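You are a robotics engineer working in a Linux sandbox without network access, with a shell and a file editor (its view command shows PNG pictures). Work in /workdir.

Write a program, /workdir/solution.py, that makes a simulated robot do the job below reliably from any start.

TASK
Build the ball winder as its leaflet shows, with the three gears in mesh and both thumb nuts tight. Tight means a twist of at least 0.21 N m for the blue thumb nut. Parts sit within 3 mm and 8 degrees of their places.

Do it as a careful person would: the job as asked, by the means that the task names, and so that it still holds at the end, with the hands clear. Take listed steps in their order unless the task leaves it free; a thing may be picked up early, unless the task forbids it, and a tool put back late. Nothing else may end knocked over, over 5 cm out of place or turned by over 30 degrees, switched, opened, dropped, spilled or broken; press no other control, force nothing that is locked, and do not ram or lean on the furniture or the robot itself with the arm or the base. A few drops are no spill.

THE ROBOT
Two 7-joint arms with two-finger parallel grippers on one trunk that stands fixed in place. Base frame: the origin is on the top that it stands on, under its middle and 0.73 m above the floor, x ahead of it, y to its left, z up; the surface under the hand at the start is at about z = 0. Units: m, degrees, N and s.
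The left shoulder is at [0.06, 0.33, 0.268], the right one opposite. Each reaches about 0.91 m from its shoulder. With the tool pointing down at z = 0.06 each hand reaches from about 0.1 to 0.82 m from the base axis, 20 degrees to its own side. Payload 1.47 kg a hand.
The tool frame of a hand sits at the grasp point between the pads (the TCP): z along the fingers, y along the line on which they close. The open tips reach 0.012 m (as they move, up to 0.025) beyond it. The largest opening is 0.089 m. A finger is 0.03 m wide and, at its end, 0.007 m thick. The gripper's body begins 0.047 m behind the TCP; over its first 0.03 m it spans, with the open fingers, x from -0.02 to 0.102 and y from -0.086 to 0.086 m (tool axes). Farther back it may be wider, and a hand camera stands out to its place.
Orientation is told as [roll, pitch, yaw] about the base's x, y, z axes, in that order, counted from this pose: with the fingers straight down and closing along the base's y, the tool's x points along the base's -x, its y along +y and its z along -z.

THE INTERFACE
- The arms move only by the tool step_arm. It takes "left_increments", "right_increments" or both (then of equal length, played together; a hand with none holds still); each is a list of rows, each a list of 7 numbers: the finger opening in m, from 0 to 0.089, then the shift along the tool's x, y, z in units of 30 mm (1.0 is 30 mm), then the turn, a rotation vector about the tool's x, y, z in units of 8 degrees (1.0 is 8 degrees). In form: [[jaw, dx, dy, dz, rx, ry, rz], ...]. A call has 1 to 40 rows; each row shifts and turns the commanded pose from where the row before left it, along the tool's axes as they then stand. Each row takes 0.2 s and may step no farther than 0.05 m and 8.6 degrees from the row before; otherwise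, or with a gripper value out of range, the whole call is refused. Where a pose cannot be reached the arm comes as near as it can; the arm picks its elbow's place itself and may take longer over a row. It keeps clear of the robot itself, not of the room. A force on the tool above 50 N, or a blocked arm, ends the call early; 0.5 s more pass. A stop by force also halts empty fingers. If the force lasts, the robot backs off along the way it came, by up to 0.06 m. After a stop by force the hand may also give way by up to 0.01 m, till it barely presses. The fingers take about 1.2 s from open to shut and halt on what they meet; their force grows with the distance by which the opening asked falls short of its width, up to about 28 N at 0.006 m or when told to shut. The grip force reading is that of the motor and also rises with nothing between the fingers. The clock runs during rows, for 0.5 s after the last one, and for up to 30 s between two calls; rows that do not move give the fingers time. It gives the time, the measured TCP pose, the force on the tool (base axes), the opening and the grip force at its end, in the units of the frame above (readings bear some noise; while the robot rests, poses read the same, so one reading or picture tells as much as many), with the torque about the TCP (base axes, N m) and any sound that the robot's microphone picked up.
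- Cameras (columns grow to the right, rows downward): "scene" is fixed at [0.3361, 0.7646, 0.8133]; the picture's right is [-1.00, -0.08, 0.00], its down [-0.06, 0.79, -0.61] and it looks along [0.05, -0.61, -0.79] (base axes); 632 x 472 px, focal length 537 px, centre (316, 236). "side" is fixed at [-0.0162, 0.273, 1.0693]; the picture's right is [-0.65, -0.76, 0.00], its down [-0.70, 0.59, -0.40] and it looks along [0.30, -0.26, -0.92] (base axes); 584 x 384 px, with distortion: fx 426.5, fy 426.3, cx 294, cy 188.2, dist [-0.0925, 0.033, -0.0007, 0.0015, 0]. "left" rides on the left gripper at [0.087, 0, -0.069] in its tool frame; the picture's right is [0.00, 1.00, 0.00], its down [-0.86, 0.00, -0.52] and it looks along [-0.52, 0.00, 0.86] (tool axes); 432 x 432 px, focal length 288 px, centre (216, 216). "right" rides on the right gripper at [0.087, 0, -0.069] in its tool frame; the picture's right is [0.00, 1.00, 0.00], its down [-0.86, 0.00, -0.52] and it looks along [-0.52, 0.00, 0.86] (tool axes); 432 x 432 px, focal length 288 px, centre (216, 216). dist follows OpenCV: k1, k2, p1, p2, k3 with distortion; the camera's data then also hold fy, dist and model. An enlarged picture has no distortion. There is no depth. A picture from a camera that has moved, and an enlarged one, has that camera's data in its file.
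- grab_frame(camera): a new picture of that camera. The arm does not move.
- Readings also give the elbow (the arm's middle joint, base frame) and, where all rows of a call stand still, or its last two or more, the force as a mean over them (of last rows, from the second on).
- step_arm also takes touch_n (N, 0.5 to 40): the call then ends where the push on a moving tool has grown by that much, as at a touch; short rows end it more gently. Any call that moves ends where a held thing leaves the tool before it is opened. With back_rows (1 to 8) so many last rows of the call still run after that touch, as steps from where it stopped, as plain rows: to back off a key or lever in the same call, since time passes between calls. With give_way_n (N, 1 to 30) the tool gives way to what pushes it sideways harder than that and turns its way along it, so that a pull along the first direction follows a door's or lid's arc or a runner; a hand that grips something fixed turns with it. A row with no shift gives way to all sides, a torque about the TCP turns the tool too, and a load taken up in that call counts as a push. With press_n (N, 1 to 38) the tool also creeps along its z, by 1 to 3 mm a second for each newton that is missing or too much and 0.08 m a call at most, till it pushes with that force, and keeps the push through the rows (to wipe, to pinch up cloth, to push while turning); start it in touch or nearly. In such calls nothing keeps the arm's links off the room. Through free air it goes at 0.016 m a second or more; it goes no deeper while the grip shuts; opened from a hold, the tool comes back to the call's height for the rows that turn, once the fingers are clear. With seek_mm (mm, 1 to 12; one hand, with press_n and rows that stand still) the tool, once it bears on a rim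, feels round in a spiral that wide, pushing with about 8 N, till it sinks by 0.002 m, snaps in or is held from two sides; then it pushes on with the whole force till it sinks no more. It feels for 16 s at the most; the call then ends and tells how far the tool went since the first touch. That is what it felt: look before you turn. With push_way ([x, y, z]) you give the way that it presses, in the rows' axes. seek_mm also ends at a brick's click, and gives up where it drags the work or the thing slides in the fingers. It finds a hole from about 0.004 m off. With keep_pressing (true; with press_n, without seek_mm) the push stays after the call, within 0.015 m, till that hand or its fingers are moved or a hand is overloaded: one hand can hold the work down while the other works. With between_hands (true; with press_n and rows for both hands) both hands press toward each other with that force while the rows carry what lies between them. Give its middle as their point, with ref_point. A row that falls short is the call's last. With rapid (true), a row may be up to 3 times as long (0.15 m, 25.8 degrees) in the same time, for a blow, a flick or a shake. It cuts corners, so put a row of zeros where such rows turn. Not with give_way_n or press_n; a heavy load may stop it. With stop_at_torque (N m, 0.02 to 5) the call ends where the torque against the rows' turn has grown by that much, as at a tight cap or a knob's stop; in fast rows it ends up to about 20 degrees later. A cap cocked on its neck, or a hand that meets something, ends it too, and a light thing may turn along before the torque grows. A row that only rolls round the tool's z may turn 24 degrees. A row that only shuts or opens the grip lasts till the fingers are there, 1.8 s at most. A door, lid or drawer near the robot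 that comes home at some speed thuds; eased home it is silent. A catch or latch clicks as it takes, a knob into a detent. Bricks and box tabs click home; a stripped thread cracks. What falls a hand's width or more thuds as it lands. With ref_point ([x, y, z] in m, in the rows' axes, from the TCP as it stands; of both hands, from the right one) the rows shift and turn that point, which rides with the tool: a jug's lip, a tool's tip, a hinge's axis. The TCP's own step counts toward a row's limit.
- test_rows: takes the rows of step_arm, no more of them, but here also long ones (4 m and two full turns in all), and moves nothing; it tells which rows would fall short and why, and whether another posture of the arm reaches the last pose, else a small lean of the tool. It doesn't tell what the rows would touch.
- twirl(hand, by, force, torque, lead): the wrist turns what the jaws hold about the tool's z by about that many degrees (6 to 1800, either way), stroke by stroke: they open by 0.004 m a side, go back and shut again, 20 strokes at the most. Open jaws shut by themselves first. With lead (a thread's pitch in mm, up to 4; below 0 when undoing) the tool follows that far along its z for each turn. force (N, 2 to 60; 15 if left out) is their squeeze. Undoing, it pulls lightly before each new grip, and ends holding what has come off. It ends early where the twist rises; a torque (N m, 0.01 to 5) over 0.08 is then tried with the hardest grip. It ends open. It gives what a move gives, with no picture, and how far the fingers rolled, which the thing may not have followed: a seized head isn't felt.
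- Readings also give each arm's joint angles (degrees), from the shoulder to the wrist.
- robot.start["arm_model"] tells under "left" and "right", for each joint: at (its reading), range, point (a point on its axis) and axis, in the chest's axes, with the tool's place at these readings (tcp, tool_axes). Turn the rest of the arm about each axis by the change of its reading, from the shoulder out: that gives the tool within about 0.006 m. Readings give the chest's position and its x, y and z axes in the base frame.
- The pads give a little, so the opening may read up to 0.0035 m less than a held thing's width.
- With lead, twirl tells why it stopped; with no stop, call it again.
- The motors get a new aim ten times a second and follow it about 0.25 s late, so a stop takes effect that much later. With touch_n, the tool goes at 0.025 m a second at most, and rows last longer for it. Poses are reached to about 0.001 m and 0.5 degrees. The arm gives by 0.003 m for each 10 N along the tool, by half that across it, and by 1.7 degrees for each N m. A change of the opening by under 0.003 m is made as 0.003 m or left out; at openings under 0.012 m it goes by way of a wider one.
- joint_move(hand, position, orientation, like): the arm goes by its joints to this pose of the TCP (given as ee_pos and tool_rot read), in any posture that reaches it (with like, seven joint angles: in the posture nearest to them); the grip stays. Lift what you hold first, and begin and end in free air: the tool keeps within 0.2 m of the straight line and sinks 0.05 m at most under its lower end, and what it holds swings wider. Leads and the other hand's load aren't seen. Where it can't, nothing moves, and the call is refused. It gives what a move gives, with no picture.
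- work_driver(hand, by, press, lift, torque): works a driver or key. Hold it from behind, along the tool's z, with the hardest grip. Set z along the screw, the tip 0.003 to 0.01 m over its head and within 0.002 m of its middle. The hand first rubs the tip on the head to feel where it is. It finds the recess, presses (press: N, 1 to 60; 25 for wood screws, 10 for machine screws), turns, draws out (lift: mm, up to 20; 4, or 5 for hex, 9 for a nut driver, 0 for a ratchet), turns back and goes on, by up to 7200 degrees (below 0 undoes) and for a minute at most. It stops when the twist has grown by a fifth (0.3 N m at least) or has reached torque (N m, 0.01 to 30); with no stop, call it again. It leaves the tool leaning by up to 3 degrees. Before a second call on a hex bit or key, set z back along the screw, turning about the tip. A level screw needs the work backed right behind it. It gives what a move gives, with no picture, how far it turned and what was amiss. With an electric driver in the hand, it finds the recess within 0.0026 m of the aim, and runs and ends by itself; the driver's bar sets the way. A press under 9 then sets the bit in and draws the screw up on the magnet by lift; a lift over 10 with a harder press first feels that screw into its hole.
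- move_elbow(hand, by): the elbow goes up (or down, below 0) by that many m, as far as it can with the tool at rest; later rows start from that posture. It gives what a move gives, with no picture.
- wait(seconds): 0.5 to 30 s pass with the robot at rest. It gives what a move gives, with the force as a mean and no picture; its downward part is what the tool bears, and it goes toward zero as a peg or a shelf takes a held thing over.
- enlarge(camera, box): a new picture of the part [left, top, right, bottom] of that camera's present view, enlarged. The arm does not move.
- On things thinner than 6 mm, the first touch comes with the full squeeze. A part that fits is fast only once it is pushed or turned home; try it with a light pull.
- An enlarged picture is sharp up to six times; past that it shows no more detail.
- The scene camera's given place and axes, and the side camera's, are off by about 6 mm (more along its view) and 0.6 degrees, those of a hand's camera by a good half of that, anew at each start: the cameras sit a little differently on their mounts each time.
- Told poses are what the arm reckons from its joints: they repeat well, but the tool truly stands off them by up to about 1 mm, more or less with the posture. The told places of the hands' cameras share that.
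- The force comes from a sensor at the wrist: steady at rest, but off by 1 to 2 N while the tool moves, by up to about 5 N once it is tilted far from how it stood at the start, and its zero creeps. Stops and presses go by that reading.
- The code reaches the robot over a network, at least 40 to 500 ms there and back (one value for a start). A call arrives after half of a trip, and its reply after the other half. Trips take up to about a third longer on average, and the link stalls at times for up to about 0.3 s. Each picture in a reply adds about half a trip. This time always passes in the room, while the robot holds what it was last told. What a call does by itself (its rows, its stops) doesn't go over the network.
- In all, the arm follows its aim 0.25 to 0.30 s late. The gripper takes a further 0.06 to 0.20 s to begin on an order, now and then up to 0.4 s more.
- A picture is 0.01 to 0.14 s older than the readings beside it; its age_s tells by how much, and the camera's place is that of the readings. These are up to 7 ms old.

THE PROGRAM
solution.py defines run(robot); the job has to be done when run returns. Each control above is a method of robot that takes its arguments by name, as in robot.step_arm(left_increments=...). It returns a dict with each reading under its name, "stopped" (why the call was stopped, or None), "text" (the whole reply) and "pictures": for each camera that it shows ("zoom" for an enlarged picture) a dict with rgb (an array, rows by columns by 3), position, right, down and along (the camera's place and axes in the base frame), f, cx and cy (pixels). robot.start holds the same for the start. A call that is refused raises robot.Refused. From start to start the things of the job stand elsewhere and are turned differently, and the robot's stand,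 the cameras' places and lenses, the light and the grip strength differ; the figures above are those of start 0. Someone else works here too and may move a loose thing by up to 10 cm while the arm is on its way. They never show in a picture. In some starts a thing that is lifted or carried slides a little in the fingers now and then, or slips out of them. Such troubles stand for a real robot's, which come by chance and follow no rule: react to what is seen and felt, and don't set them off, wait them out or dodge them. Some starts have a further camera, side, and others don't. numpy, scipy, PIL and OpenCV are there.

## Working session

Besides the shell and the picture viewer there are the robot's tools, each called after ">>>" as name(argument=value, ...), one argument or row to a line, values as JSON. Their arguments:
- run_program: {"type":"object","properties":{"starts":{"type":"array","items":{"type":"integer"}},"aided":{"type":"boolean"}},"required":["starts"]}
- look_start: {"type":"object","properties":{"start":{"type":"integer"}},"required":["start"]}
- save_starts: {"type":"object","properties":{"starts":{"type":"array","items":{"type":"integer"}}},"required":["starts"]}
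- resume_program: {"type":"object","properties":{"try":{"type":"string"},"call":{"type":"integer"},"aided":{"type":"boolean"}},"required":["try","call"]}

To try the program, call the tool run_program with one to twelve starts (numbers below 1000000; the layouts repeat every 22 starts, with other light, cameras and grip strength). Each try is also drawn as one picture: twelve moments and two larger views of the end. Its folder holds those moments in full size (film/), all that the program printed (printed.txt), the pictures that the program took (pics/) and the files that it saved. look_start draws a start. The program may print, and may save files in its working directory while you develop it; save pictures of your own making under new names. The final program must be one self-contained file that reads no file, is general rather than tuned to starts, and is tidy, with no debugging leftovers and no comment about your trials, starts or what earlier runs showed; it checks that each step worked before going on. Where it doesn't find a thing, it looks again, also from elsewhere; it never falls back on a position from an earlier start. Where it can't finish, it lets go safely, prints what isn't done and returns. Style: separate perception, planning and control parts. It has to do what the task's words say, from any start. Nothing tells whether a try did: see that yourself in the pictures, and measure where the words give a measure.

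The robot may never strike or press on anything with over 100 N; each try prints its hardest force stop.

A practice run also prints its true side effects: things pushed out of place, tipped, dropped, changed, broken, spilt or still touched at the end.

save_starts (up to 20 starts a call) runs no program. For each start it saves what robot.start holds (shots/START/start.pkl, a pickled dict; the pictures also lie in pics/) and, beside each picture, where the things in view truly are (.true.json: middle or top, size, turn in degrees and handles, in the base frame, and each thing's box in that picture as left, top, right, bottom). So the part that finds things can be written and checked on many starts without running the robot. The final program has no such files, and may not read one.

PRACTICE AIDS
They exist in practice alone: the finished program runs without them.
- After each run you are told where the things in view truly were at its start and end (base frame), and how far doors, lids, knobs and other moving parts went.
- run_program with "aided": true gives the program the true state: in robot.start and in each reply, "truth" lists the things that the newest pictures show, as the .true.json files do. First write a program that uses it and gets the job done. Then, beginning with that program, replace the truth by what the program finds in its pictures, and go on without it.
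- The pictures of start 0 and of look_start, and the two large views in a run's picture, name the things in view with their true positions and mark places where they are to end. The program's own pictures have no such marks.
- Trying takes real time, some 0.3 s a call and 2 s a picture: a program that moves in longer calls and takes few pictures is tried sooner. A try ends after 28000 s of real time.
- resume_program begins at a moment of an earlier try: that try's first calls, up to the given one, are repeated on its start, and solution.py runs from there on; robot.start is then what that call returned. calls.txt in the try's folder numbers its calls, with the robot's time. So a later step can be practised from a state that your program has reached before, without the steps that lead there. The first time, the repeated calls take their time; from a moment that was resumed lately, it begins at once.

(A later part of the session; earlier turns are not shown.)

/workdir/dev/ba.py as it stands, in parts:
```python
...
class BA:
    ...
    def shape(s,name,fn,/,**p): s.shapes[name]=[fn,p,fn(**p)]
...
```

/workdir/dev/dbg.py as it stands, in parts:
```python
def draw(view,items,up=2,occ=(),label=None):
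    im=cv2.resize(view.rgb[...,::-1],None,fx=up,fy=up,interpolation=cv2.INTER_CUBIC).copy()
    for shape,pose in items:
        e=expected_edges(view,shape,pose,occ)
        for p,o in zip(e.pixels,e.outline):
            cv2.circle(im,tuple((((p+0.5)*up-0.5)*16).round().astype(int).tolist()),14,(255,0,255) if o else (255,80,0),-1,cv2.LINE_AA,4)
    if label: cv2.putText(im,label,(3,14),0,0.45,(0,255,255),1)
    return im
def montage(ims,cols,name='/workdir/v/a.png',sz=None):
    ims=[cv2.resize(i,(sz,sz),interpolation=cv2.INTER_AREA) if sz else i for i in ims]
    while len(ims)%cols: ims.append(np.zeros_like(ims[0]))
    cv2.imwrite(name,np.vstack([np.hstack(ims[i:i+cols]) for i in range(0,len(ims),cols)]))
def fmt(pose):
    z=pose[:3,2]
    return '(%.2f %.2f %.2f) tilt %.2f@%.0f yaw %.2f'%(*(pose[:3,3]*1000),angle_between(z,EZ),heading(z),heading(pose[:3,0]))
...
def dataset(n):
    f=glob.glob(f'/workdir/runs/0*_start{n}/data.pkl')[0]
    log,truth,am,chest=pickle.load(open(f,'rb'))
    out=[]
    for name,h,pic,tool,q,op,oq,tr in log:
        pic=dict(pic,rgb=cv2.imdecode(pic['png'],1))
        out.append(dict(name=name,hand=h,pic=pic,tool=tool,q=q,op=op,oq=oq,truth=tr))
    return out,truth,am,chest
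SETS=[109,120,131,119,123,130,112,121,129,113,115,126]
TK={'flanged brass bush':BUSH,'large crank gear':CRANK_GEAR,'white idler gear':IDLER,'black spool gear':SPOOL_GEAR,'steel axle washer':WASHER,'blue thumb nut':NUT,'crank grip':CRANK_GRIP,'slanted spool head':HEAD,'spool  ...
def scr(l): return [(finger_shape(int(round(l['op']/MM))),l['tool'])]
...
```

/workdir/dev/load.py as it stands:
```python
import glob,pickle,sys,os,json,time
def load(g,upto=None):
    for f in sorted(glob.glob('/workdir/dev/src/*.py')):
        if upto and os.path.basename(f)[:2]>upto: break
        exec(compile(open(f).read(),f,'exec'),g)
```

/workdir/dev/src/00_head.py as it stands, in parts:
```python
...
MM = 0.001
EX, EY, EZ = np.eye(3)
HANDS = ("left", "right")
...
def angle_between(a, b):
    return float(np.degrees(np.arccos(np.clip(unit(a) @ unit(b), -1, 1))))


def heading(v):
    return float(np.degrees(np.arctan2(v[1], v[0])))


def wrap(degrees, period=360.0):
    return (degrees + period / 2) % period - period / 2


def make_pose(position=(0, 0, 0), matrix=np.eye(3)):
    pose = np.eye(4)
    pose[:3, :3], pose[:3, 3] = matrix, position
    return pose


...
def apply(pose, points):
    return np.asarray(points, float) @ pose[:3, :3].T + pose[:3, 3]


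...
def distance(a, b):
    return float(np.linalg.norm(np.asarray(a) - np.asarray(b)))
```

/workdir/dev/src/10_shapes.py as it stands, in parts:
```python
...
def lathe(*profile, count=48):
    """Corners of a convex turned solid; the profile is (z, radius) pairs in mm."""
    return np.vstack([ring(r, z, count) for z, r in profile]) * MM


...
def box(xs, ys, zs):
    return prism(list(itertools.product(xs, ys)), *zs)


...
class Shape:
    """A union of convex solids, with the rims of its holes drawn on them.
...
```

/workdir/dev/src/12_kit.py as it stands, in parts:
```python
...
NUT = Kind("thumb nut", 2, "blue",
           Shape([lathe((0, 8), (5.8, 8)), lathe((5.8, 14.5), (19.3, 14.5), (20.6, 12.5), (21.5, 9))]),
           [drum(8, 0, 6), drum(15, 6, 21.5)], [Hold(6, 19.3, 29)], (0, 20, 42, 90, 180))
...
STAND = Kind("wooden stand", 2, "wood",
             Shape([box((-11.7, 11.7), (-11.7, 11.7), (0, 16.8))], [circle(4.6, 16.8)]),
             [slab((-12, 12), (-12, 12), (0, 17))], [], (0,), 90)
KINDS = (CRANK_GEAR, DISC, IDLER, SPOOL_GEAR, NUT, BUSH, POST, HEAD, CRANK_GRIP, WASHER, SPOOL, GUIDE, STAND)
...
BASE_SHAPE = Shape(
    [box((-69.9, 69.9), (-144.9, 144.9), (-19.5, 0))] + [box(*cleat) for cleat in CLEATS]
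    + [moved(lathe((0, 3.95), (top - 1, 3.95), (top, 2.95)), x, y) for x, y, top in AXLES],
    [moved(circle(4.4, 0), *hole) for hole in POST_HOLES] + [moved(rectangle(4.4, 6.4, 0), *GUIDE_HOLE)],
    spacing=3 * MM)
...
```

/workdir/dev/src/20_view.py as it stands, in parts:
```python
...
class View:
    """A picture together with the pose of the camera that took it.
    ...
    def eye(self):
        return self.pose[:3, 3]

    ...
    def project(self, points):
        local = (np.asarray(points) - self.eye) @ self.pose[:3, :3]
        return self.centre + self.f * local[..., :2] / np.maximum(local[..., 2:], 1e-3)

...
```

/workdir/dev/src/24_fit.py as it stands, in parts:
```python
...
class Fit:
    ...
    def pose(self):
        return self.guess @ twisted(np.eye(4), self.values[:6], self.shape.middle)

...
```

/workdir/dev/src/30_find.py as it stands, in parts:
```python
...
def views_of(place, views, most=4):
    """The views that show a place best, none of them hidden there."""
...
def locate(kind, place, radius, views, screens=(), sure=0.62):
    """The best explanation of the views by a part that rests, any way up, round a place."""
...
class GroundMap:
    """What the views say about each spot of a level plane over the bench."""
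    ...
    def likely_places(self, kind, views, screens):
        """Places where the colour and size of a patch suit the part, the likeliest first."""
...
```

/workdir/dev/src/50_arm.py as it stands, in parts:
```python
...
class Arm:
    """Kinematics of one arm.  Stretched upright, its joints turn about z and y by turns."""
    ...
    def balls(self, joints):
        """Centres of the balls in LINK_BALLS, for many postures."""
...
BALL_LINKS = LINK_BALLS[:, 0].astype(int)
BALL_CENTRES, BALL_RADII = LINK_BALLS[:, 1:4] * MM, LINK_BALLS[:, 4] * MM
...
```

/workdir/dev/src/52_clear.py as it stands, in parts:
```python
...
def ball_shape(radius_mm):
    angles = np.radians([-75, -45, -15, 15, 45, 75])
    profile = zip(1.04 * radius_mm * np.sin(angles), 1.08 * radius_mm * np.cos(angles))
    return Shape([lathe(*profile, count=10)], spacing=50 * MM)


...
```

```bash
cd /workdir/dev; cat src/30_find.py; cat dbg.py
```

```text
@dataclass
class Sighting:
    """A pose that explains some pictures, and how well it does, from 0 to 1."""
    pose: np.ndarray
    score: float


def resting_turns(kind, tilt):
    """Orientations in which the part may lie with its axis tilted this much."""
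    headings = (0,) if tilt in (0, 180) else range(0, 360, 18 if tilt > 30 else 45)
    step = 15 if tilt < 30 else 90
    spins = np.arange(0, kind.period, step) if kind.period and not kind.teeth else (0,)
    return [turn(EZ, h) @ turn(EY, tilt) @ turn(EZ, spin - h * (tilt < 30))
            for h in headings for spin in spins]


class SilhouetteSearch:
    """Slides a part's silhouette over the patches of its colour round a place in several views."""
    CELL = 1.2 * MM
    LEVELS = (TABLE_LEVEL, MAT_LEVEL / 2, MAT_LEVEL, RAIL_LEVEL, BOARD_LEVEL)

    def __init__(self, kind, place, radius, views, screens):
        self.shape, self.place = kind.shape, place
        self.half = int(1.4 * kind.shape.reach / self.CELL)
        self.slack = int((1.3 * radius + 0.02 + 0.6 * kind.shape.reach) / self.CELL)
        steps = np.arange(-radius, radius + MM, 1.5 * MM)
        self.grid = np.array(list(itertools.product(place[0] + steps, place[1] + steps, self.LEVELS)))
        self.patches = [self._patch(view, kind.colour, screens) for view in views]

    def _patch(self, view, colour, screens):
        zoom = 1 / (view.scale(self.place) * self.CELL)
        evidence = (view.likeness(colour) - 0.5) * ~(view.hidden | view.mask(screens))
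        evidence = cv2.GaussianBlur(evidence, (0, 0), 0.4 / zoom)
        side = 2 * (self.half + self.slack) + 1
        corner = side // 2 - zoom * view.project(self.place)
        return view, zoom, cv2.warpAffine(evidence, np.column_stack([zoom * np.eye(2), corner]), (side, side))

    def best_pose(self, matrix):
        """The best resting pose with this orientation, and its evidence."""
        corners = (self.shape.corners - self.shape.middle) @ matrix.T
        middles = self.grid - corners[:, 2].min() * EZ
        reference = np.append(self.place[:2], MAT_LEVEL - corners[:, 2].min())
        total = np.zeros(len(middles))
        for view, zoom, patch in self.patches:
            pixels = (view.project(reference + corners) - view.project(reference)) * zoom + self.half
            stamp = np.zeros((2 * self.half + 1,) * 2, np.uint8)
            for solid in np.split(pixels, np.cumsum([len(s) for s in self.shape.solids[:-1]])):
                paint_hull(stamp, solid)
            sums = cv2.matchTemplate(patch, stamp.astype(np.float32), cv2.TM_CCORR)
            at = (view.project(middles) - view.project(self.place)) * zoom + self.slack
            at = np.clip(at.round().astype(int), 0, 2 * self.slack)
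            total += sums[at[:, 1], at[:, 0]]
        best = total.argmax()
        return make_pose(middles[best] - matrix @ self.shape.middle, matrix), total[best]


def edge_support(shape, pose, views, screens):
    return Fit(shape, pose, views, spread(1, 1, 1, 1), screens).refine(0.5).support


def colour_share(kind, pose, views, screens):
    """How much of the part's silhouette has its colour, and how much of a band around it."""
    inside, around = [], []
    for view in views:
        free, likeness = ~(view.hidden | view.mask(screens)), view.likeness(kind.colour)
        body = view.mask([(kind.shape, pose)])
        near, far = (view.mask([(kind.shape, pose)], grow) for grow in (1.5 * MM, 5 * MM))
        inside.append(likeness[body & free])
        around.append(likeness[far & ~near & free])
    return tuple(float(np.concatenate(shares + [[0]]).mean()) for shares in (inside, around))


def settle(kind, pose, views, screens, doubt, reaches):
    """Fit a part to the views from a near guess, and rate the result."""
    doubt = doubt if kind.period else np.append(doubt[:5], 1e-6)
    fit = Fit(kind.shape, pose, views, doubt, screens).refine(*reaches)
    inside, around = colour_share(kind, fit.pose, views, screens)
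    return Sighting(fit.pose, fit.support * np.clip(0.5 + inside - around, 0, 1))


def turned_to_teeth(kind, pose, views, screens):
    phases = [spun(pose, 360 / kind.teeth * k / 4) for k in range(4)]
    fits = [Fit(kind.shape, p, views[:3], spread(2, 2, 3, 4), screens).refine(2, 1.5, 1) for p in phases]
    return max(fits, key=lambda fit: fit.support).pose


def turned_to_marker(kind, pose, views, screens):
    pitch = 360 / kind.teeth
    poses = [spun(pose, pitch * k) for k in range(round(kind.period / pitch))]
    return max(poses, key=lambda p: edge_support(kind.marker, p, views, screens))


def views_of(place, views, most=4):
    """The views that show a place best, none of them hidden there."""
    def off_centre(view):
        return distance(view.project(place), view.size / 2)

    def shows(view):
        pixel = view.project(place)
        return view.inside(pixel, 4) and not view.hidden[int(pixel[1]), int(pixel[0])]

    return sorted(filter(shows, views), key=off_centre)[:most]


def locate(kind, place, radius, views, screens=(), sure=0.62):
    """The best explanation of the views by a part that rests, any way up, round a place."""
    search = SilhouetteSearch(kind, place, radius, views, screens)
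    guesses = []
    for tilt in kind.rests:
        ranked = sorted((search.best_pose(m) for m in resting_turns(kind, tilt)), key=lambda g: -g[1])
        lead = ranked[0][0]
        rivals = [g for g in ranked if np.linalg.norm(rotvec(lead[:3, :3].T @ g[0][:3, :3])) > 1.2]
        rivals = [g for g in rivals if kind.period or angle_between(g[0][:3, 2], lead[:3, 2]) > 60]
        guesses.append(ranked[:1] + rivals[:1])
    most = max(family[0][1] for family in guesses)
    best = Sighting(guesses[0][0][0], 0.0)
    for family in guesses:
        for pose, evidence in family:
            if evidence > 0.6 * most - 10:
                if kind.teeth:
                    pose = turned_to_teeth(kind, pose, views, screens)
                found = settle(kind, pose, views, screens, spread(4, 4, 8, 10), (3, 2.5, 2, 1.5, 1, 1, 0.7, 0.5))
                best = max(best, found, key=lambda sighting: sighting.score)
        if best.score > sure:
            break
    if kind.marker:
        best.pose = turned_to_marker(kind, best.pose, views, screens)
        best = settle(kind, best.pose, views, screens, spread(1, 1, 2, 2), (0.7, 0.5))
    return best


class GroundMap:
    """What the views say about each spot of a level plane over the bench."""

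    def __init__(self, frame, xs, ys, cell):
        self.cell = cell
        x, y = np.meshgrid(np.arange(*xs, cell), np.arange(*ys, cell), indexing="ij")
        self.local = np.stack([x, y, np.zeros_like(x)], -1)
        self.points = apply(frame, self.local)

    def spot(self, index, z):
        return np.append(self.points[index][:2], z)

    def likeness(self, material, z, views, screens=()):
        """The mean likeness at height z, and the number of views that see each spot."""
        total, count = np.zeros((2, *self.points.shape[:2]), np.float32)
        for view in views:
            pixels = view.project(self.points * [1, 1, 0] + z * EZ)
            free = (~(view.hidden | view.mask(screens, 2 * MM))).astype(np.float32)
            seen = sample(free, pixels) * view.inside(pixels)
            total += seen * sample(view.likeness(material), pixels)
            count += seen
        return total / np.maximum(count, 0.5), count

    def likely_places(self, kind, views, screens):
        """Places where the colour and size of a patch suit the part, the likeliest first."""
        z = MAT_LEVEL + min(kind.shape.middle[2], 20 * MM)
        likeness, _ = self.likeness(kind.colour, z, views, screens)
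        size = max(kind.shape.high[0], 8 * MM) / self.cell
        peaks = cv2.GaussianBlur(likeness, (0, 0), 0.55 * size) - cv2.GaussianBlur(likeness, (0, 0), 1.8 * size)
        while peaks.max() > 0.08:
            index = np.unravel_index(peaks.argmax(), peaks.shape)
            yield self.spot(index, z)
            cv2.circle(peaks, (int(index[1]), int(index[0])), int(size + 6 * MM / self.cell), 0, -1)
def draw(view,items,up=2,occ=(),label=None):
    im=cv2.resize(view.rgb[...,::-1],None,fx=up,fy=up,interpolation=cv2.INTER_CUBIC).copy()
    for shape,pose in items:
        e=expected_edges(view,shape,pose,occ)
        for p,o in zip(e.pixels,e.outline):
            cv2.circle(im,tuple((((p+0.5)*up-0.5)*16).round().astype(int).tolist()),14,(255,0,255) if o else (255,80,0),-1,cv2.LINE_AA,4)
    if label: cv2.putText(im,label,(3,14),0,0.45,(0,255,255),1)
    return im
def montage(ims,cols,name='/workdir/v/a.png',sz=None):
    ims=[cv2.resize(i,(sz,sz),interpolation=cv2.INTER_AREA) if sz else i for i in ims]
    while len(ims)%cols: ims.append(np.zeros_like(ims[0]))
    cv2.imwrite(name,np.vstack([np.hstack(ims[i:i+cols]) for i in range(0,len(ims),cols)]))
def fmt(pose):
    z=pose[:3,2]
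    return '(%.2f %.2f %.2f) tilt %.2f@%.0f yaw %.2f'%(*(pose[:3,3]*1000),angle_between(z,EZ),heading(z),heading(pose[:3,0]))
def ortho(view,z,xr=(-0.25,0.85),yr=(-0.95,0.8),res=0.002,grid=0.1):
    X,Y=np.meshgrid(np.arange(xr[1],xr[0],-res),np.arange(yr[1],yr[0],-res),indexing='ij')
    px=view.project(np.stack([X,Y,np.full_like(X,z)],-1))
    im=sample(view.rgb,px)[...,::-1].copy(); im[~view.inside(px)]=0
    if grid:
        for x in np.arange(np.ceil(xr[0]/grid)*grid,xr[1],grid):
            v=int(round((xr[1]-x)/res)); cv2.line(im,(0,v),(9999,v),(255,100,0),1); cv2.putText(im,'%.2f'%x,(2,v-2),0,0.35,(0,255,255),1)
        for y in np.arange(np.ceil(yr[0]/grid)*grid,yr[1],grid):
            u=int(round((yr[1]-y)/res)); cv2.line(im,(u,0),(u,9999),(255,100,0),1); cv2.putText(im,'%.2f'%y,(u+2,10),0,0.35,(0,255,255),1)
    return im
def start(n): return pickle.load(open(f'/workdir/shots/{n}/start.pkl','rb'))
def dataset(n):
    f=glob.glob(f'/workdir/runs/0*_start{n}/data.pkl')[0]
    log,truth,am,chest=pickle.load(open(f,'rb'))
    out=[]
    for name,h,pic,tool,q,op,oq,tr in log:
        pic=dict(pic,rgb=cv2.imdecode(pic['png'],1))
        out.append(dict(name=name,hand=h,pic=pic,tool=tool,q=q,op=op,oq=oq,truth=tr))
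    return out,truth,am,chest
SETS=[109,120,131,119,123,130,112,121,129,113,115,126]
TK={'flanged brass bush':BUSH,'large crank gear':CRANK_GEAR,'white idler gear':IDLER,'black spool gear':SPOOL_GEAR,'steel axle washer':WASHER,'blue thumb nut':NUT,'crank grip':CRANK_GRIP,'slanted spool head':HEAD,'spool disc':DISC,'winding spool':SPOOL,'wire yarn guide':GUIDE,'green tension post':POST}
def scr(l): return [(finger_shape(int(round(l['op']/MM))),l['tool'])]
def tpose(t):
    k=TK[t['name']];P=make_pose([t['centre'][0],t['centre'][1],t['foot_top_z'][0]+0.0003],turn(EZ,t['yaw']+(360/28 if k is IDLER else 0)))
    return P@make_pose([-0.0039,0,0]) if k is HEAD else P
```

```bash
cd /workdir/dev; cat src/50_arm.py src/52_clear.py src/54_route.py
```

```text
# =============================================================================
# PLANNING
# =============================================================================

TOOL_DOWN = np.diag([-1.0, 1.0, -1.0])


def tool_down(yaw=0.0, pitch=0.0):
    return turn(EZ, yaw) @ turn(EY, pitch) @ TOOL_DOWN


def turns_about(axis, radians):
    """A stack of rotation matrices about the y (1) or z (2) axis."""
    i, j = (axis + 1) % 3, (axis + 2) % 3
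    out = np.zeros(np.shape(radians) + (3, 3))
    out[..., axis, axis] = 1
    out[..., i, i] = out[..., j, j] = np.cos(radians)
    out[..., j, i] = np.sin(radians)
    out[..., i, j] = -out[..., j, i]
    return out


class Arm:
    """Kinematics of one arm.  Stretched upright, its joints turn about z and y by turns."""

    def __init__(self, model, chest):
        self.limits = np.array(model["range"], float)
        undo, points, axes = np.eye(4), [], []
        for point, axis, angle in zip(np.array(model["point"]), model["axis"], model["at"]):
            points.append(apply(undo, point) + chest)
            axes.append(undo[:3, :3] @ axis)
            undo = undo @ turned(np.eye(4), turn(axis, -angle), point)
        self.signs = np.sign(np.sum(axes, axis=1))
        self.shoulder, elbow, wrist = points[1], points[3], points[5]
        self.upper, self.fore = elbow - self.shoulder, wrist - elbow
        self.hand = apply(undo, model["tcp"]) + chest - wrist
        self.upright_tool = turn(EZ, 180)

    def links(self, joints):
        """Rotations of the seven links, and the elbow, wrist and TCP, for many postures."""
        angles = np.radians(np.atleast_2d(joints) * self.signs)
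        frames = [turns_about(2, angles[:, 0])]
        for i in range(1, 7):
            frames.append(frames[-1] @ turns_about(1 if i % 2 else 2, angles[:, i]))
        elbow = self.shoulder + frames[2] @ self.upper
        wrist = elbow + frames[3] @ self.fore
        return frames, elbow, wrist, wrist + frames[5] @ self.hand

    def tools(self, joints):
        frames, _, _, tcp = self.links(joints)
        poses = np.tile(np.eye(4), (len(tcp), 1, 1))
        poses[:, :3, :3], poses[:, :3, 3] = frames[6] @ self.upright_tool, tcp
        return poses

    def postures(self, tool, step=3.0):
        """Joint angles that put the tool at a pose, sampled along the last joint's range."""
        last = np.radians(np.arange(-171, 171.1, step))
        sixth = tool[:3, :3] @ self.upright_tool @ turns_about(2, -last)
        span = tool[:3, 3] - sixth @ self.hand - self.shoulder
        upper, fore = self.upper[[2, 0]] @ [1, 1j], self.fore[[2, 0]] @ [1, 1j]
        length = np.linalg.norm(span, axis=1)
        cosine = (length ** 2 - abs(upper) ** 2 - abs(fore) ** 2) / (2 * abs(upper) * abs(fore))
        bend = np.arccos(np.clip(cosine, -1, 1)) + np.angle(upper / fore)
        chord = upper * np.exp(-1j * bend) + fore
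        local = np.einsum("nji,nj->ni", sixth, span)
        sine = local[:, 1] / np.where(abs(chord.imag) < 1e-9, 1e-9, chord.imag)
        usable = (abs(cosine) < 1) & (abs(sine) < 1)
        last, sixth, bend, chord, local, sine = (
            np.concatenate([v[usable]] * 2) for v in (last, sixth, bend, chord, local, sine))
        roll = -np.arcsin(sine)
        roll[len(roll) // 2:] = np.pi - roll[len(roll) // 2:]
        nod = np.arctan2(chord.imag * np.cos(roll), chord.real) - np.arctan2(local[:, 0], local[:, 2])
        third = sixth @ turns_about(1, -nod) @ turns_about(2, -roll) @ turns_about(1, -bend)
        lift = np.arccos(np.clip(third[:, 2, 2], -1, 1))
        first = np.arctan2(third[:, 1, 2], third[:, 0, 2])
        twist = np.arctan2(third[:, 2, 1], -third[:, 2, 0])
        rest = [bend, roll, nod, last]
        joints = np.degrees(np.vstack([np.column_stack([first, lift, twist] + rest),
                                       np.column_stack([first + np.pi, -lift, twist + np.pi] + rest)]))
        centres = self.limits.mean(1)
        joints = wrap(joints * self.signs - centres) + centres
        return joints[self.slack(joints) > 2]

    def slack(self, joints):
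        """Degrees left to the nearest joint limit."""
        return np.minimum(joints - self.limits[:, 0], self.limits[:, 1] - joints).min(-1)

    def balls(self, joints):
        """Centres of the balls in LINK_BALLS, for many postures."""
        frames, elbow, wrist, tcp = self.links(joints)
        origins = [self.shoulder] * 3 + [elbow, wrist, wrist, tcp]
        frames[6] = frames[6] @ self.upright_tool
        mirror = np.array([1, self.signs[0], 1])
        return np.stack([origins[link] + frames[link] @ (centre * mirror)
                         for link, centre in zip(BALL_LINKS, BALL_CENTRES)], 1)


# Balls that enclose the right arm's links (the left is its mirror image):
# link, centre in the link's axes and radius, in mm.
LINK_BALLS = np.array([
    (0, 0, 0, 0, 54), (1, 0, 70, 0, 54), (1, 0, 70, 55, 54), (1, 0, 70, 115, 56),
    (1, 0, 5, 120, 52), (2, 0, 0, 180, 50), (2, 25, 0, 240, 52), (2, 52, 0, 293, 52),
    (3, 0, -70, 0, 52), (3, -40, -68, 40, 52), (3, -77, -65, 85, 52), (3, -77, 0, 90, 48),
    (3, -77, 0, 145, 46), (4, 0, 0, -150, 44), (4, 0, -45, -100, 40), (4, 0, -65, -50, 38),
    (4, 0, -58, 0, 44), (5, 0, 0, 0, 48), (5, -76, 0, -20, 48), (5, -76, 0, 40, 45),
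    (6, 0, 0, -175, 46), (6, 0, 18, -122, 44), (6, 0, -18, -122, 44), (6, 0, 28, -72, 38),
    (6, 0, -28, -72, 38), (6, 92, 0, -81, 23), (6, -42, 0, -100, 26), (6, 0, 30, -8, 32),
    (6, 0, -30, -8, 32)], float)
BALL_LINKS = LINK_BALLS[:, 0].astype(int)
BALL_CENTRES, BALL_RADII = LINK_BALLS[:, 1:4] * MM, LINK_BALLS[:, 4] * MM
BALL_PAIRS = np.array([(i, j) for i, j in itertools.combinations(range(len(LINK_BALLS)), 2)
                       if BALL_LINKS[j] - BALL_LINKS[i] >= 3
                       or (BALL_LINKS[i], BALL_LINKS[j]) == (4, 6) and LINK_BALLS[j, 3] > -150]).T


def tip_reach(opening):
    """How far the fingertips reach beyond the TCP; they swing forward as they close."""
    sideways = 0.0355 - (0.0887 - opening) / 2
    return 0.012 + np.sqrt(0.055 ** 2 - sideways ** 2) - 0.042


def finger_solids(opening):
    """Pad, pad holder and linkage of both fingers, in the tool frame."""
    y, z = opening / 2 / MM, tip_reach(opening) / MM
    linkage = [(y + 3, z - 42), (y + 16, z - 42), (y + 52, z - 66), (y + 44, z - 84), (y + 8, -52)]
    finger = [box((-16, 16), (y, y + 6.5), (z - 40, z)),
              box((-10, 10), (y + 6.5, y + 13.5), (z - 48, z - 8)),
              np.array([(x, *corner) for corner in linkage for x in (-14, 14)]) * MM]
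    return finger + [solid * [1, -1, 1] for solid in finger]


HAND_BODY = [
    np.vstack([box((-25, 25), (-52, 52), (-48, -47)), box((-38, 38), (-50, 50), (-153, -152))]),
    lathe((-200, 42), (-153, 42), count=12),
    box((-12, 12), (-53, 53), (-178, -153)),
    box((-57, -30), (-18, 18), (-121, -79)),
    np.array([(x, y, z) for y in (-14, 14)
              for x, z in ((74, -75), (96, -62), (110, -85), (88, -99))]) * MM,
    np.array([(x, y, z) for y in (-6, 6)
              for x, z in ((34, -128), (34, -114), (80, -84), (86, -97))]) * MM]


def surface_points(solids, spacing):
    """Points that cover the faces of convex solids about this densely, corners included."""
    points = []
    for solid in solids:
        for a, b, c in solid[ConvexHull(solid).simplices]:
            n = int(max(distance(a, b), distance(a, c), distance(b, c)) / (0.6 * spacing)) + 1
            i, j = np.nonzero(np.add.outer(np.arange(n + 1), np.arange(n + 1)) <= n)
            points.append(a + np.outer(i / n, b - a) + np.outer(j / n, c - a))
    corners = [solid for solid in solids if len(solid) <= 16]
    return np.vstack([thinned(np.vstack(points), spacing)] + corners)


def thinned(points, spacing):
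    return points[np.unique(np.round(points / spacing).astype(int), axis=0, return_index=True)[1]]


class Cloud:
    """Points on something that moves with the tool: fine for close work, coarse for travel."""
    COARSE = 16 * MM

    def __init__(self, fine):
        self.fine, self.coarse = fine, thinned(fine, self.COARSE)


@functools.cache
def body_points():
    return surface_points(HAND_BODY, 6 * MM)


@functools.cache
def hand_cloud(opening_mm):
    return Cloud(np.vstack([surface_points(finger_solids(opening_mm * MM), 3 * MM), body_points()]))


@functools.cache
def finger_shape(opening_mm):
    palm = box((-27, 27), (-52, 52), (-60, -45))
    return Shape(finger_solids(opening_mm * MM) + [palm], spacing=20 * MM)


@functools.cache
def ball_shape(radius_mm):
    angles = np.radians([-75, -45, -15, 15, 45, 75])
    profile = zip(1.04 * radius_mm * np.sin(angles), 1.08 * radius_mm * np.cos(angles))
    return Shape([lathe(*profile, count=10)], spacing=50 * MM)


class Obstacles:
    """Boxes, cylinders and balls, for signed distances."""

    def __init__(self, blocks):
        self.blocks = list(blocks)
        to_local = np.array([inverse(b.pose) for b in self.blocks], np.float32)
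        self.axes, self.offsets = to_local[:, :3, :3], to_local[:, :3, 3]
        self.halves = np.array([b.half for b in self.blocks], np.float32)
        self.round = np.array([b.round for b in self.blocks])
        self.padding = np.array([b.padding for b in self.blocks], np.float32)

    def distances(self, points, which=slice(None)):
        """Distance from each point (rows) to each block (columns)."""
        axes, is_round = self.axes[which], self.round[which]
        local = points.astype(np.float32) @ axes.reshape(-1, 3).T + self.offsets[which].ravel()
        x, y, z = (np.abs(local[:, i::3]) for i in range(3))
        half = self.halves[which]
        x = np.where(is_round, np.sqrt(x * x + y * y), x) - half[:, 0]
        y = np.where(is_round, -1, y - half[:, 1])
        z = z - half[:, 2]
        outside = np.sqrt(np.maximum(x, 0) ** 2 + np.maximum(y, 0) ** 2 + np.maximum(z, 0) ** 2)
        return outside + np.minimum(np.maximum(np.maximum(x, y), z), 0) - self.padding[which]

    def clearance(self, cloud, poses, enough=20 * MM):
        """The least gap between the blocks and a cloud at any of the poses, up to enough."""
        poses = np.reshape(poses, (-1, 4, 4))
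        centre = cloud.coarse.mean(0)
        size = np.linalg.norm(cloud.coarse - centre, axis=1).max()
        slack = enough + 1.5 * Cloud.COARSE
        near = self.distances(poses[:, :3, :3] @ centre + poses[:, :3, 3]) < size + slack
        least = enough
        for pose, candidates in zip(poses, near):
            which = np.flatnonzero(candidates)
            if len(which):
                which = which[self.distances(apply(pose, cloud.coarse), which).min(0) < slack]
            if len(which):
                least = min(least, self.distances(apply(pose, cloud.fine), which).min())
            if least < 0:
                break
        return float(least)


class Space:
    """Where one arm may go, with the other arm standing as it does."""
    TRAVEL_GAP = 14 * MM
    LINK_GAP = 12 * MM

    def __init__(self, arm, blocks, other_arm, other_joints):
        self.arm = arm
        others = [Block(make_pose(centre), (0, 0, 0), False, radius) for centre, radius
                  in zip(other_arm.balls(other_joints)[0], BALL_RADII + 8 * MM)]
        columns = [drum(r, 0, top, *a.shoulder[:2] / MM)
                   for a in (arm, other_arm) for r, top in ((66, 14), (52, 270))]
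        self.obstacles = Obstacles(list(blocks) + others + columns[2:] + columns[:2])
        self.blocks = list(blocks)

    def link_gaps(self, joints):
        """The least gap of the arm's links to anything, for many postures."""
        balls = self.arm.balls(joints)
        links = BALL_LINKS < 6
        gaps = self.obstacles.distances(balls[:, links].reshape(-1, 3))
        gaps = gaps.reshape(len(balls), links.sum(), -1) - BALL_RADII[links, None]
        gaps[:, BALL_LINKS[links] < 2, -2:] = 1
        i, j = BALL_PAIRS
        own = np.linalg.norm(balls[:, i] - balls[:, j], axis=2) - BALL_RADII[i] - BALL_RADII[j]
        return np.minimum(gaps.min((1, 2)), own.min(1) + 8 * MM)

    def postures(self, tool, near=None, pull=1.0):
        """Clear postures for a tool pose with their costs, the most comfortable first."""
        joints = self.arm.postures(tool, step=2.0)
        if len(joints) == 0:
            return joints, np.zeros(0)
        gaps = self.link_gaps(joints)
        joints, gaps = joints[gaps > self.LINK_GAP], gaps[gaps > self.LINK_GAP]
        elbows = self.arm.links(joints)[1]
        cost = (np.maximum(0, 1 - self.arm.slack(joints) / 22) ** 2 * 3
                + np.maximum(0, 1 - gaps / (50 * MM)) ** 2 * 3
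                + np.maximum(0, 1 - np.abs(joints[:, 5]) / 25) ** 2
                + np.maximum(0, 1 - joints[:, 3] / 50) ** 2 * 3
                + np.maximum(0, 0.5 - elbows[:, 2]) * 2
                + (joints[:, 2] / 150) ** 2 + (joints[:, 4] / 150) ** 2)
        if near is not None:
            cost = cost + pull * np.linalg.norm(joints - near, axis=1) / 150
        order = np.argsort(cost)
        return joints[order], cost[order]

    def follow(self, joints, tools):
        """Postures that carry on smoothly from these joints through the poses, or None."""
        path = [joints]
        for tool in tools:
            options = self.arm.postures(tool, step=1.0)
            if len(options) == 0:
                return None
            change = np.linalg.norm(options - path[-1], axis=1)
            if change.min() > 60:
                return None
            path.append(options[change.argmin()])
        path = np.array(path)
        if self.link_gaps(path).min() < self.LINK_GAP or self.arm.slack(path).min() < 4:
            return None
        return path

    def sight_gap(self, joints, eye, target, size):
        """By how much the view of a thing of this radius misses everything else."""
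        shares = np.linspace(0.1, 1 - size / distance(eye, target), 16)
        points = eye + shares[:, None] * (target - eye)
        links = BALL_LINKS < 5
        own = np.linalg.norm(points[:, None] - self.arm.balls(joints)[0, links], axis=2) - BALL_RADII[links]
        gaps = np.minimum(self.obstacles.distances(points).min(1), own.min(1))
        return float((gaps - size * shares).min())

    def passable(self, start, end, cloud, gap, link_gap):
        count = int(np.abs(end - start).max() / 2.5) + 2
        joints = start + np.linspace(0, 1, count)[:, None] * (end - start)
        return (self.link_gaps(joints).min() >= link_gap
                and self.obstacles.clearance(cloud, self.arm.tools(joints), gap) >= gap)

    def route(self, start, end, cloud, tries=400):
        """Postures to pass through, joint by joint in straight lines, or None."""
        ends = np.array([start, end])
        gap = min(self.TRAVEL_GAP, 0.8 * self.obstacles.clearance(cloud, self.arm.tools(ends)))
        link_gap = min(self.LINK_GAP, self.link_gaps(ends).min() - 2 * MM)
        if gap < 0:
            return None

        def passable(a, b):
            return self.passable(a, b, cloud, gap, link_gap)

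        if passable(start, end):
            return [end]
        for rise in (0.04, 0.08, 0.13, 0.2):
            raised = [self.follow(q, [shifted(self.arm.tools(q)[0], rise * k * EZ) for k in (0.5, 1)])
                      for q in ends]
            if raised[0] is not None and raised[1] is not None:
                path = [start, raised[0][-1], raised[1][-1], end]
                if all(passable(a, b) for a, b in zip(path, path[1:])):
                    return self._shortened(path, passable)
        path = self._grow_trees(start, end, passable, tries)
        return path and self._shortened(path, passable)

    def _grow_trees(self, start, end, passable, tries):
        random = np.random.default_rng(0)
        trees = [[(start, None)], [(end, None)]]

        def extend(tree, goal, reach):
            node = min(tree, key=lambda n: distance(n[0], goal))
            step = goal - node[0]
            joints = node[0] + step * min(1, reach / max(np.linalg.norm(step), 1e-9))
            if passable(node[0], joints):
                tree.append((joints, node))
                return tree[-1]
            return None

        def branch(node):
            return [] if node is None else [node[0]] + branch(node[1])

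        for attempt in range(tries):
            blend = start + random.random() * (end - start)
            goal = blend + random.normal(0, 20 + attempt / 8, 7)
            goal = np.clip(goal, self.arm.limits[:, 0] + 5, self.arm.limits[:, 1] - 5)
            side = attempt % 2
            grown = extend(trees[side], goal, 45)
            met = grown and extend(trees[1 - side], grown[0], 1e6)
            if met:
                path = branch(grown)[::-1] + branch(met)[1:]
                return path[::-1] if side else path
        return None

    @staticmethod
    def _shortened(path, passable):
        short, i = [], 0
        while i < len(path) - 1:
            i = next((j for j in range(len(path) - 1, i + 1, -1) if passable(path[i], path[j])), i + 1)
            short.append(path[i])
        return short
```

```bash
cd /workdir/dev; cat src/70_hand.py x_c3.py t6.py; ls /workdir /workdir/runs /workdir/start0/pics
```

```text
# =============================================================================
# CONTROL
# =============================================================================

OPEN = 0.089


class Trouble(Exception):
    """A step did not go as planned."""


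class Rig:
    """The robot with its latest readings."""

    def __init__(self, robot):
        self.robot, self.readings = robot, dict(robot.start)
        self.hands = {name: Hand(self, name) for name in HANDS}

    def call(self, control, **arguments):
        try:
            reply = getattr(self.robot, control)(**arguments)
        except self.robot.Refused as refusal:
            raise Trouble(f"{control} refused: {refusal}") from refusal
        if "left_ee_pos" in reply:
            self.readings = reply
        return reply


class Hand:
    """One arm with its gripper and camera."""

    def __init__(self, rig, name):
        self.rig, self.name = rig, name
        start = rig.robot.start
        self.arm = Arm(start["arm_model"][name], np.array(start["chest position"]))
        self.jaw = OPEN
        self.mount_error = np.eye(4)

    def reading(self, key):
        return np.array(self.rig.readings[f"{self.name}_{key}"], float)

    @property
    def other(self):
        return next(hand for hand in self.rig.hands.values() if hand is not self)

    @property
    def tool(self):
        matrix = Rotation.from_euler("xyz", self.reading("tool_rot"), degrees=True).as_matrix()
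        return make_pose(self.reading("ee_pos"), matrix @ TOOL_DOWN)

    @property
    def joints(self):
        return self.reading("joint angles")

    @property
    def opening(self):
        return float(self.reading("opening"))

    def rows_to(self, goal, speed=0.12, turn_speed=35.0):
        """Rows for a straight move from the present pose, at these speeds per second."""
        start = self.tool
        shift, spin = goal[:3, 3] - start[:3, 3], rotvec(start[:3, :3].T @ goal[:3, :3])
        seconds = max(np.linalg.norm(shift) / speed, np.degrees(np.linalg.norm(spin)) / turn_speed)
        count = int(np.clip(np.ceil(seconds / 0.2), 1, 36))
        rows = []
        for i in range(count):
            axes = start[:3, :3] @ rotation(spin * i / count)
            rows.append([self.jaw, *(axes.T @ shift / count / 0.03), *(np.degrees(spin) / count / 8)])
        return [[float(v) for v in row] for row in rows]

    def still_rows(self, count):
        return [[float(self.jaw)] + [0.0] * 6 for _ in range(count)]

    def step(self, rows, **options):
        return self.rig.call("step_arm", **{f"{self.name}_increments": rows}, **options)

    def hop(self, joints, tool=None):
        """Go to a posture by the joints."""
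        tool = self.arm.tools(joints)[0] if tool is None else tool
        angles = Rotation.from_matrix(tool[:3, :3] @ TOOL_DOWN).as_euler("xyz", degrees=True)
        return self.rig.call("joint_move", hand=self.name, position=tool[:3, 3].tolist(),
                             orientation=angles.tolist(), like=np.asarray(joints).tolist())

    def picture(self):
        reply = self.rig.call("grab_frame", camera=self.name)
        return View(reply["pictures"][self.name], self.mount_error)

    def close_up(self, points, margin=1.25):
        """An enlarged picture that takes in these points."""
        local = apply(inverse(self.tool @ CAMERA_IN_TOOL @ self.mount_error), points)
        pixels = 216 + 288 * local[:, :2] / np.maximum(local[:, 2:], 0.01)
        low, high = np.clip(pixels.min(0), 0, 432), np.clip(pixels.max(0), 0, 432)
        side = int(np.clip((high - low).max() * margin + 8, 72, 432))
        if side > 380:
            return self.picture()
        left, top = (int(v) for v in np.clip((low + high - side) / 2, 0, 432 - side))
        reply = self.rig.call("enlarge", camera=self.name, box=[left, top, left + side, top + side])
        return View(reply["pictures"]["zoom"], self.mount_error)
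import pickle,time
def view_pose(X,d,yaw,tilt):
    R=tool_down(yaw,31.2-tilt); C=R@CAMERA_IN_TOOL[:3,:3]
    return make_pose(np.array(X)-C[:,2]*d-R@CAMERA_IN_TOOL[:3,3],R)
def run(robot):
    rig=Rig(robot); log=[]
    truth=robot.start['truth']
    tr=[t for t in truth if t['name'].startswith('wire')][0]['centre']
    bx,by=tr[0]+0.015,tr[1]+0.39
    B=make_pose([bx,by,0])
    lf=Block(make_pose([bx+0.225+0.075+0.087,by,0.009+0.13-0.05],turn(EY,30)),(0.1,0.185,0.16))
    fixed=[slab((-1000,2000),(-2000,2000),(-100,10)),slab((-1000,2000),(-1500,-620),(0,2000)).at(make_pose([0,by,0])),slab((420,1000),(-2000,2000),(0,2000)).at(B),lf,
      slab((-250,70),(-45,45),(0,900)),slab((-75,75),(-150,150),(0,29)).at(B)]
    pb=[drum(max(t['size'][:2]) /2/MM+2 if t['tilt']<45 else max(t['size'])/2/MM+2,0,t['foot_top_z'][1]/MM+3,t['centre'][0]/MM,t['centre'][1]/MM) for t in truth]
    blocks=fixed+pb+[slab((-75,75),(-150,150),(0,85)).at(B)]
    cloud=hand_cloud(89)
    def go(h,T,q=None):
        sp=Space(h.arm,blocks,h.other.arm,h.other.joints)
        if sp.obstacles.clearance(cloud,T)<0.008: return False
        if q is None:
            Q,c=sp.postures(T,h.joints)
            if not len(Q): print('no posture');return False
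            q=Q[0]
        path=sp.route(h.joints,q,cloud)
        if path is None: print('no way');return False
        try:
            for w in path:
                q0=h.joints;n=int(np.abs(w-q0).max()/60)+1
                for k in range(1,n+1):
                    r=h.hop(q0+(w-q0)*k/n)
                    if r['stopped']: print(r['stopped'])
        except Trouble as e:
            print(str(e)[:80],np.round(q0),np.round(w));return False
        rig.call('wait',seconds=0.6)
        return True
    def keep(name,h,v):
        pic=dict(png=cv2.imencode('.png',v.rgb)[1],f=v.f,cx=v.centre[0]+.5,cy=v.centre[1]+.5,position=v.told[:3,3],right=v.told[:3,0],down=v.told[:3,1],along=v.told[:3,2])
        log.append((name,h.name,pic,h.tool,h.joints,h.opening,h.other.joints,rig.readings.get('truth')))
    L,Rr=rig.hands['left'],rig.hands['right']
    def park(h,sg): go(h,make_pose([0.3,sg*0.38,0.38],tool_down(0,10)))
    for h,sg in ((Rr,-1),(L,1)): park(h,sg)
    for h,sg in ((Rr,-1),(L,1)):
        if go(h,view_pose([0.36,sg*0.1,0],0.45,0,0)): keep('first',h,h.picture())
        for (d,yaw,tilt) in ((0.27,0,0),(0.25,-60,35),(0.25,60,35),(0.2,0,50)):
            if go(h,view_pose([bx,by-0.02,0.04],d,-sg*yaw,tilt)):
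                keep('base',h,h.picture())
                keep('holes',h,h.close_up(np.array([[bx-0.05,by-0.015,0.03],[bx-0.05,by-0.14,0.03],[bx+0.01,by-0.02,0.08],[bx+0.01,by-0.08,0.06]])))
        for x,tilt,ys in ((-0.06,0,(0.09,0.27,0.44)),(0.15,18,(0.44,0.27,0.09))):
            for y in ys:
                if go(h,view_pose([bx+x,by+sg*y,0],0.33,0,tilt)): keep('survey',h,h.picture())
        for i,t in sorted(enumerate(truth),key=lambda e:e[1]['centre'][1]):
            if t['centre'][1]*sg<=0: continue
            X=np.array(t['centre']);size=np.linalg.norm(t['size'])/2.6
            seen=[]
            for k in range(2):
                sp=Space(h.arm,fixed[1:]+pb[:i]+pb[i+1:],h.other.arm,h.other.joints);opts=[]
                for tilt in (35,50,15):
                    for yaw in range(-180,180,30):
                        T=view_pose(X,0.17+size,yaw,tilt);eye=(T@CAMERA_IN_TOOL)[:3,3]
                        if T[2,3]<0.07 or sp.obstacles.clearance(cloud,T)<0.015: continue
                        Q,c=sp.postures(T,h.joints)
                        if not len(Q): continue
                        cost=c[0]+abs(tilt-38)/25+max(0,-sp.sight_gap(Q[0],eye,X,size))/0.004+sum(max(0,60-angle_between(eye-X,s))/12 for s in seen)
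                        opts.append((cost,T,Q[0],eye-X))
                for cost,T,q,d in sorted(opts,key=lambda o:o[0])[:3]:
                    if go(h,T,q):
                        seen.append(d);keep(i,h,h.close_up(X+box((-1,1),(-1,1),(-1,1))/MM*size*0.85,1.0));break
        park(h,sg)
    pickle.dump((log,truth,robot.start['arm_model'],robot.start['chest position']),open('data.pkl','wb'))
from load import *; load(globals()); exec(open('dbg.py').read())
np.set_printoptions(precision=2,suppress=True,linewidth=170)
def scr(l): return [(finger_shape(int(round(l['op']/MM))),l['tool'])]
out={}
for n in SETS:
    log,truth,*_=dataset(n)
    tr=[t for t in truth if t['name'].startswith('wire')][0]['centre']
    P=make_pose([tr[0]+0.01+0.003,tr[1]+0.38-0.002,0.029],turn(EZ,1))
    for h in HANDS:
        t=time.time()
        L=[l for l in log if l['hand']==h and l['name'] in('first','base','holes')]
        V=[View(l['pic'],screens=scr(l)) for l in L]
        W=[v for v,l in zip(V,L) if l['name']!='holes']
        best=None;rng=np.random.default_rng(0)
        for k in range(8):
            f=Fit(BASE_SHAPE,P,V,spread(20,3,0.1,5),calibrating=True)
            f.values[6:9]=rng.normal(0,2*MM,3)*(k>0)
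            f.refine(20,16,12,10,8,6,4,3,ground='mat').refine(2,2,1.5,1,1,.7,.5,.5)
            if best is None or f.support>best.support: best=f
            if best.support>0.7: break
        f=best;print(k,end=' ')
        M=f.mount_change
        print(n,h[0],'%.2f'%f.support,M[:3,3]*1000,end=';') or 0 and print((f.pose[:3,3]-[tr[0],tr[1],0])*1000,'%.2f'%heading(f.pose[:3,0]),M[:3,3]*1000,np.degrees(rotvec(M[:3,:3])),'%.2f'%f.support,f.errors[[0,1,2,6,7,8]]*1000,'%.1fs'%(time.time()-t))
        out[n,h]=(M,f.pose)
pickle.dump(out,open('cal.pkl','wb'))
/workdir:
dev
pics
runs
shots
solution.py
start0
v

/workdir/runs:
003_start0
004_start0
005_start0
006_start0
007_start0
008_start0
009_start109
009_start120
009_start131
010_start112
010_start113
010_start115
010_start119
010_start121
010_start123
010_start126
010_start129
010_start130

/workdir/start0/pics:
000_left.json
000_left.png
000_right.json
000_right.png
000_scene.json
000_scene.png
000_side.json
000_side.png
```

View /workdir/start0/pics/000_scene.png

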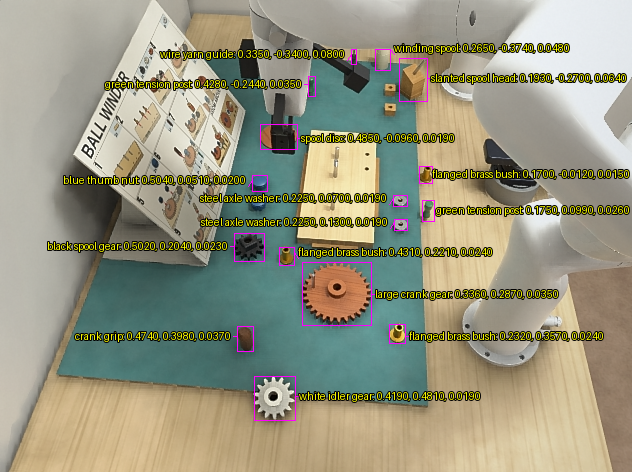

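```bash
cd /workdir/dev; cat > src/32_bench.py <<'EOF'


@dataclass(eq=False)
class Part:
    kind: Kind
    pose: np.ndarray
    fitted: bool = False

    @property
    def middle(self):
        return apply(self.pose, self.kind.shape.middle)

    @property
    def tilt(self):
        return angle_between(self.pose[:3, 2], EZ)


class Bench:
    """What is known of the base and of the parts around it."""

    def __init__(self, base):
        self.base = base
        self.parts = []

    def of_kind(self, kind):
        return [part for part in self.parts if part.kind is kind]

    def others(self, without):
        return [part for part in self.parts if part not in without]

    def screens(self, *without):
        return ([(BASE_SHAPE, self.base), (LEAFLET_SHAPE, self.base)]
                + [(part.kind.shape, part.pose) for part in self.others(without)])

    def ground_map(self, cell=3 * MM):
        return GroundMap(self.base, *PARTS_AREA, cell)

    def missing(self):
        return [kind for kind in KINDS if len(self.of_kind(kind)) < kind.count]

    def take_stock(self, views, least_score):
        """Find in the views those parts that are not yet known."""
        ground = self.ground_map()
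        for kind in self.missing():
            wanted = kind.count - len(self.of_kind(kind))
            sightings = []
            for place in itertools.islice(ground.likely_places(kind, views, self.screens()), wanted + 4):
                screens = self.screens() + [(kind.shape, s.pose) for s in sightings]
                near = views_of(place, views)
                if len(near) >= 2:
                    sightings.append(locate(kind, place, 14 * MM, near, screens))
                if sum(s.score > 0.55 for s in sightings) == wanted:
                    break
            for sighting in sorted(sightings, key=lambda s: -s.score)[:wanted]:
                if DEBUG: LOG.append((kind, sighting, [round(s.score,2) for s in sightings]))
                if sighting.score > least_score:
                    self.parts.append(Part(kind, sighting.pose))
EOF
cat >> src/12_kit.py <<'EOF'

# What stands round the base, in the base's frame.
LEAFLET_SHAPE = Shape([np.array([(x, y, z) for y in (-172, 192)
                                 for x, z in ((228, -20), (377, 248), (420, -20))]) * MM], spacing=50 * MM)
PARTS_AREA = ((-0.3, 0.33), (-0.55, 0.57))
EOF
cat > t10.py <<'EOF'
from load import *; load(globals()); exec(open('dbg.py').read())
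np.set_printoptions(precision=2,suppress=True,linewidth=170)
DEBUG=True
cal=pickle.load(open('cal.pkl','rb'))
def robot_screens(arms,l):
    h=l['hand'];o='left' if h=='right' else 'right'
    out=scr(l)
    for name,q,last in ((h,l['q'],5),(o,l['oq'],7)):
        for c,r,k in zip(arms[name].balls(q)[0],BALL_RADII,BALL_LINKS):
            if k<last: out.append((ball_shape(int(r/MM)),make_pose(c)))
    return out+FIX
FIX=[(Shape([lathe((0,66),(14,66),count=16),lathe((0,52),(270,52),count=16)],spacing=0.05),make_pose([0.06,s*0.33,0])) for s in (1,-1)]+[(Shape([box((-250,70),(-45,45),(0,900))],spacing=0.2),np.eye(4))]
def views(n,names):
    log,truth,am,chest=dataset(n)
    arms={h:Arm(am[h],np.array(chest)) for h in HANDS}
    return [View(l['pic'],cal[n,l['hand']][0],robot_screens(arms,l)) for l in log if l['name'] in names],truth
if __name__=='__main__':
  for n in [int(a) for a in sys.argv[1:]] or SETS:
    V,truth=views(n,('survey','base','first'))
    LOG=[];t=time.time()
    b=Bench(cal[n,'right'][1]);b.take_stock(V,0.3)
    print('==',n,'%.1fs'%(time.time()-t),len(V))
    ims=[]
    for kind,s,al in LOG:
        c=[t for t in truth if TK.get(t['name']) is kind]
        m=apply(s.pose,kind.shape.middle)
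        d=min([(distance(m[:2],t['centre'][:2])*1000,t['tilt'],t['yaw']) for t in c],default=(0,0,0))
        tl=angle_between(s.pose[:3,2],EZ)
        flag=(d[0]>6 and kind is not NUT) or abs(tl-d[1])>5 or s.score<0.45 or (kind.period>=90 and kind is not STAND and abs(wrap(heading(s.pose[:3,0])-d[2],kind.period))>5)
        if flag: print('  %-14s %.2f'%(kind.name,s.score),fmt(s.pose),'| d %.1f tilt %.0f yaw %.0f'%d,al)
        v=views_of(m,V)[0];p=v.project(m).astype(int);im=np.pad(draw(v,[(kind.shape,s.pose)],3),((120,120),(120,120),(0,0)))
        im=im[p[1]*3:p[1]*3+240,p[0]*3:p[0]*3+240].copy();cv2.putText(im,'%s %.2f'%(kind.name,s.score),(3,14),0,0.45,(0,255,255),1);ims.append(im)
    print('  missing',[k.name for k in b.missing()])
    montage(ims,7,f'/workdir/v/inv{n}.png')
EOF
python3 t10.py 109 120
```

```text
== 109 50.4s 22
  spool gear     0.32 (214.77 345.09 7.41) tilt 1.46@113 yaw 13.29 | d 0.7 tilt 0 yaw -167 [np.float64(0.32), np.float64(0.05), np.float64(0.03), np.float64(0.03)]
  thumb nut      0.69 (470.94 -67.52 8.78) tilt 0.43@142 yaw 0.00 | d 419.8 tilt 89 yaw 95 [np.float64(0.69), np.float64(0.37), 0.0, 0.0, np.float64(0.3), np.float64(0.12)]
  thumb nut      0.37 (169.25 -351.94 5.08) tilt 39.67@-143 yaw -143.98 | d 2.2 tilt 89 yaw 95 [np.float64(0.69), np.float64(0.37), 0.0, 0.0, np.float64(0.3), np.float64(0.12)]
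  winding spool  0.47 (582.76 -147.95 22.74) tilt 93.53@-89 yaw 90.37 | d 143.2 tilt 0 yaw 116 [np.float64(0.47), np.float64(0.17), np.float64(0.24), np.float64(0.21), np.float64(0.09)]
  missing []
== 120 66.2s 22
  spool gear     0.44 (192.89 196.89 9.58) tilt 1.01@-162 yaw 4.60 | d 0.9 tilt 0 yaw 4 [np.float64(0.44), np.float64(0.03), np.float64(0.04), np.float64(0.0)]
  tension post   0.44 (527.26 -190.22 9.46) tilt 1.00@142 yaw 0.00 | d 1.1 tilt 0 yaw 122 [np.float64(0.44), 0.0, 0.0, np.float64(0.06), np.float64(0.09), np.float64(0.04)]
  tension post   0.09 (253.81 -454.98 68.74) tilt 178.09@13 yaw 179.99 | d 0.4 tilt 0 yaw -47 [np.float64(0.44), 0.0, 0.0, np.float64(0.06), np.float64(0.09), np.float64(0.04)]
  yarn guide     0.44 (334.92 -438.90 14.23) tilt 0.19@177 yaw 88.98 | d 1.2 tilt 0 yaw -90 [np.float64(0.44), 0.0, np.float64(0.21), 0.0]
  missing ['tension post']
```

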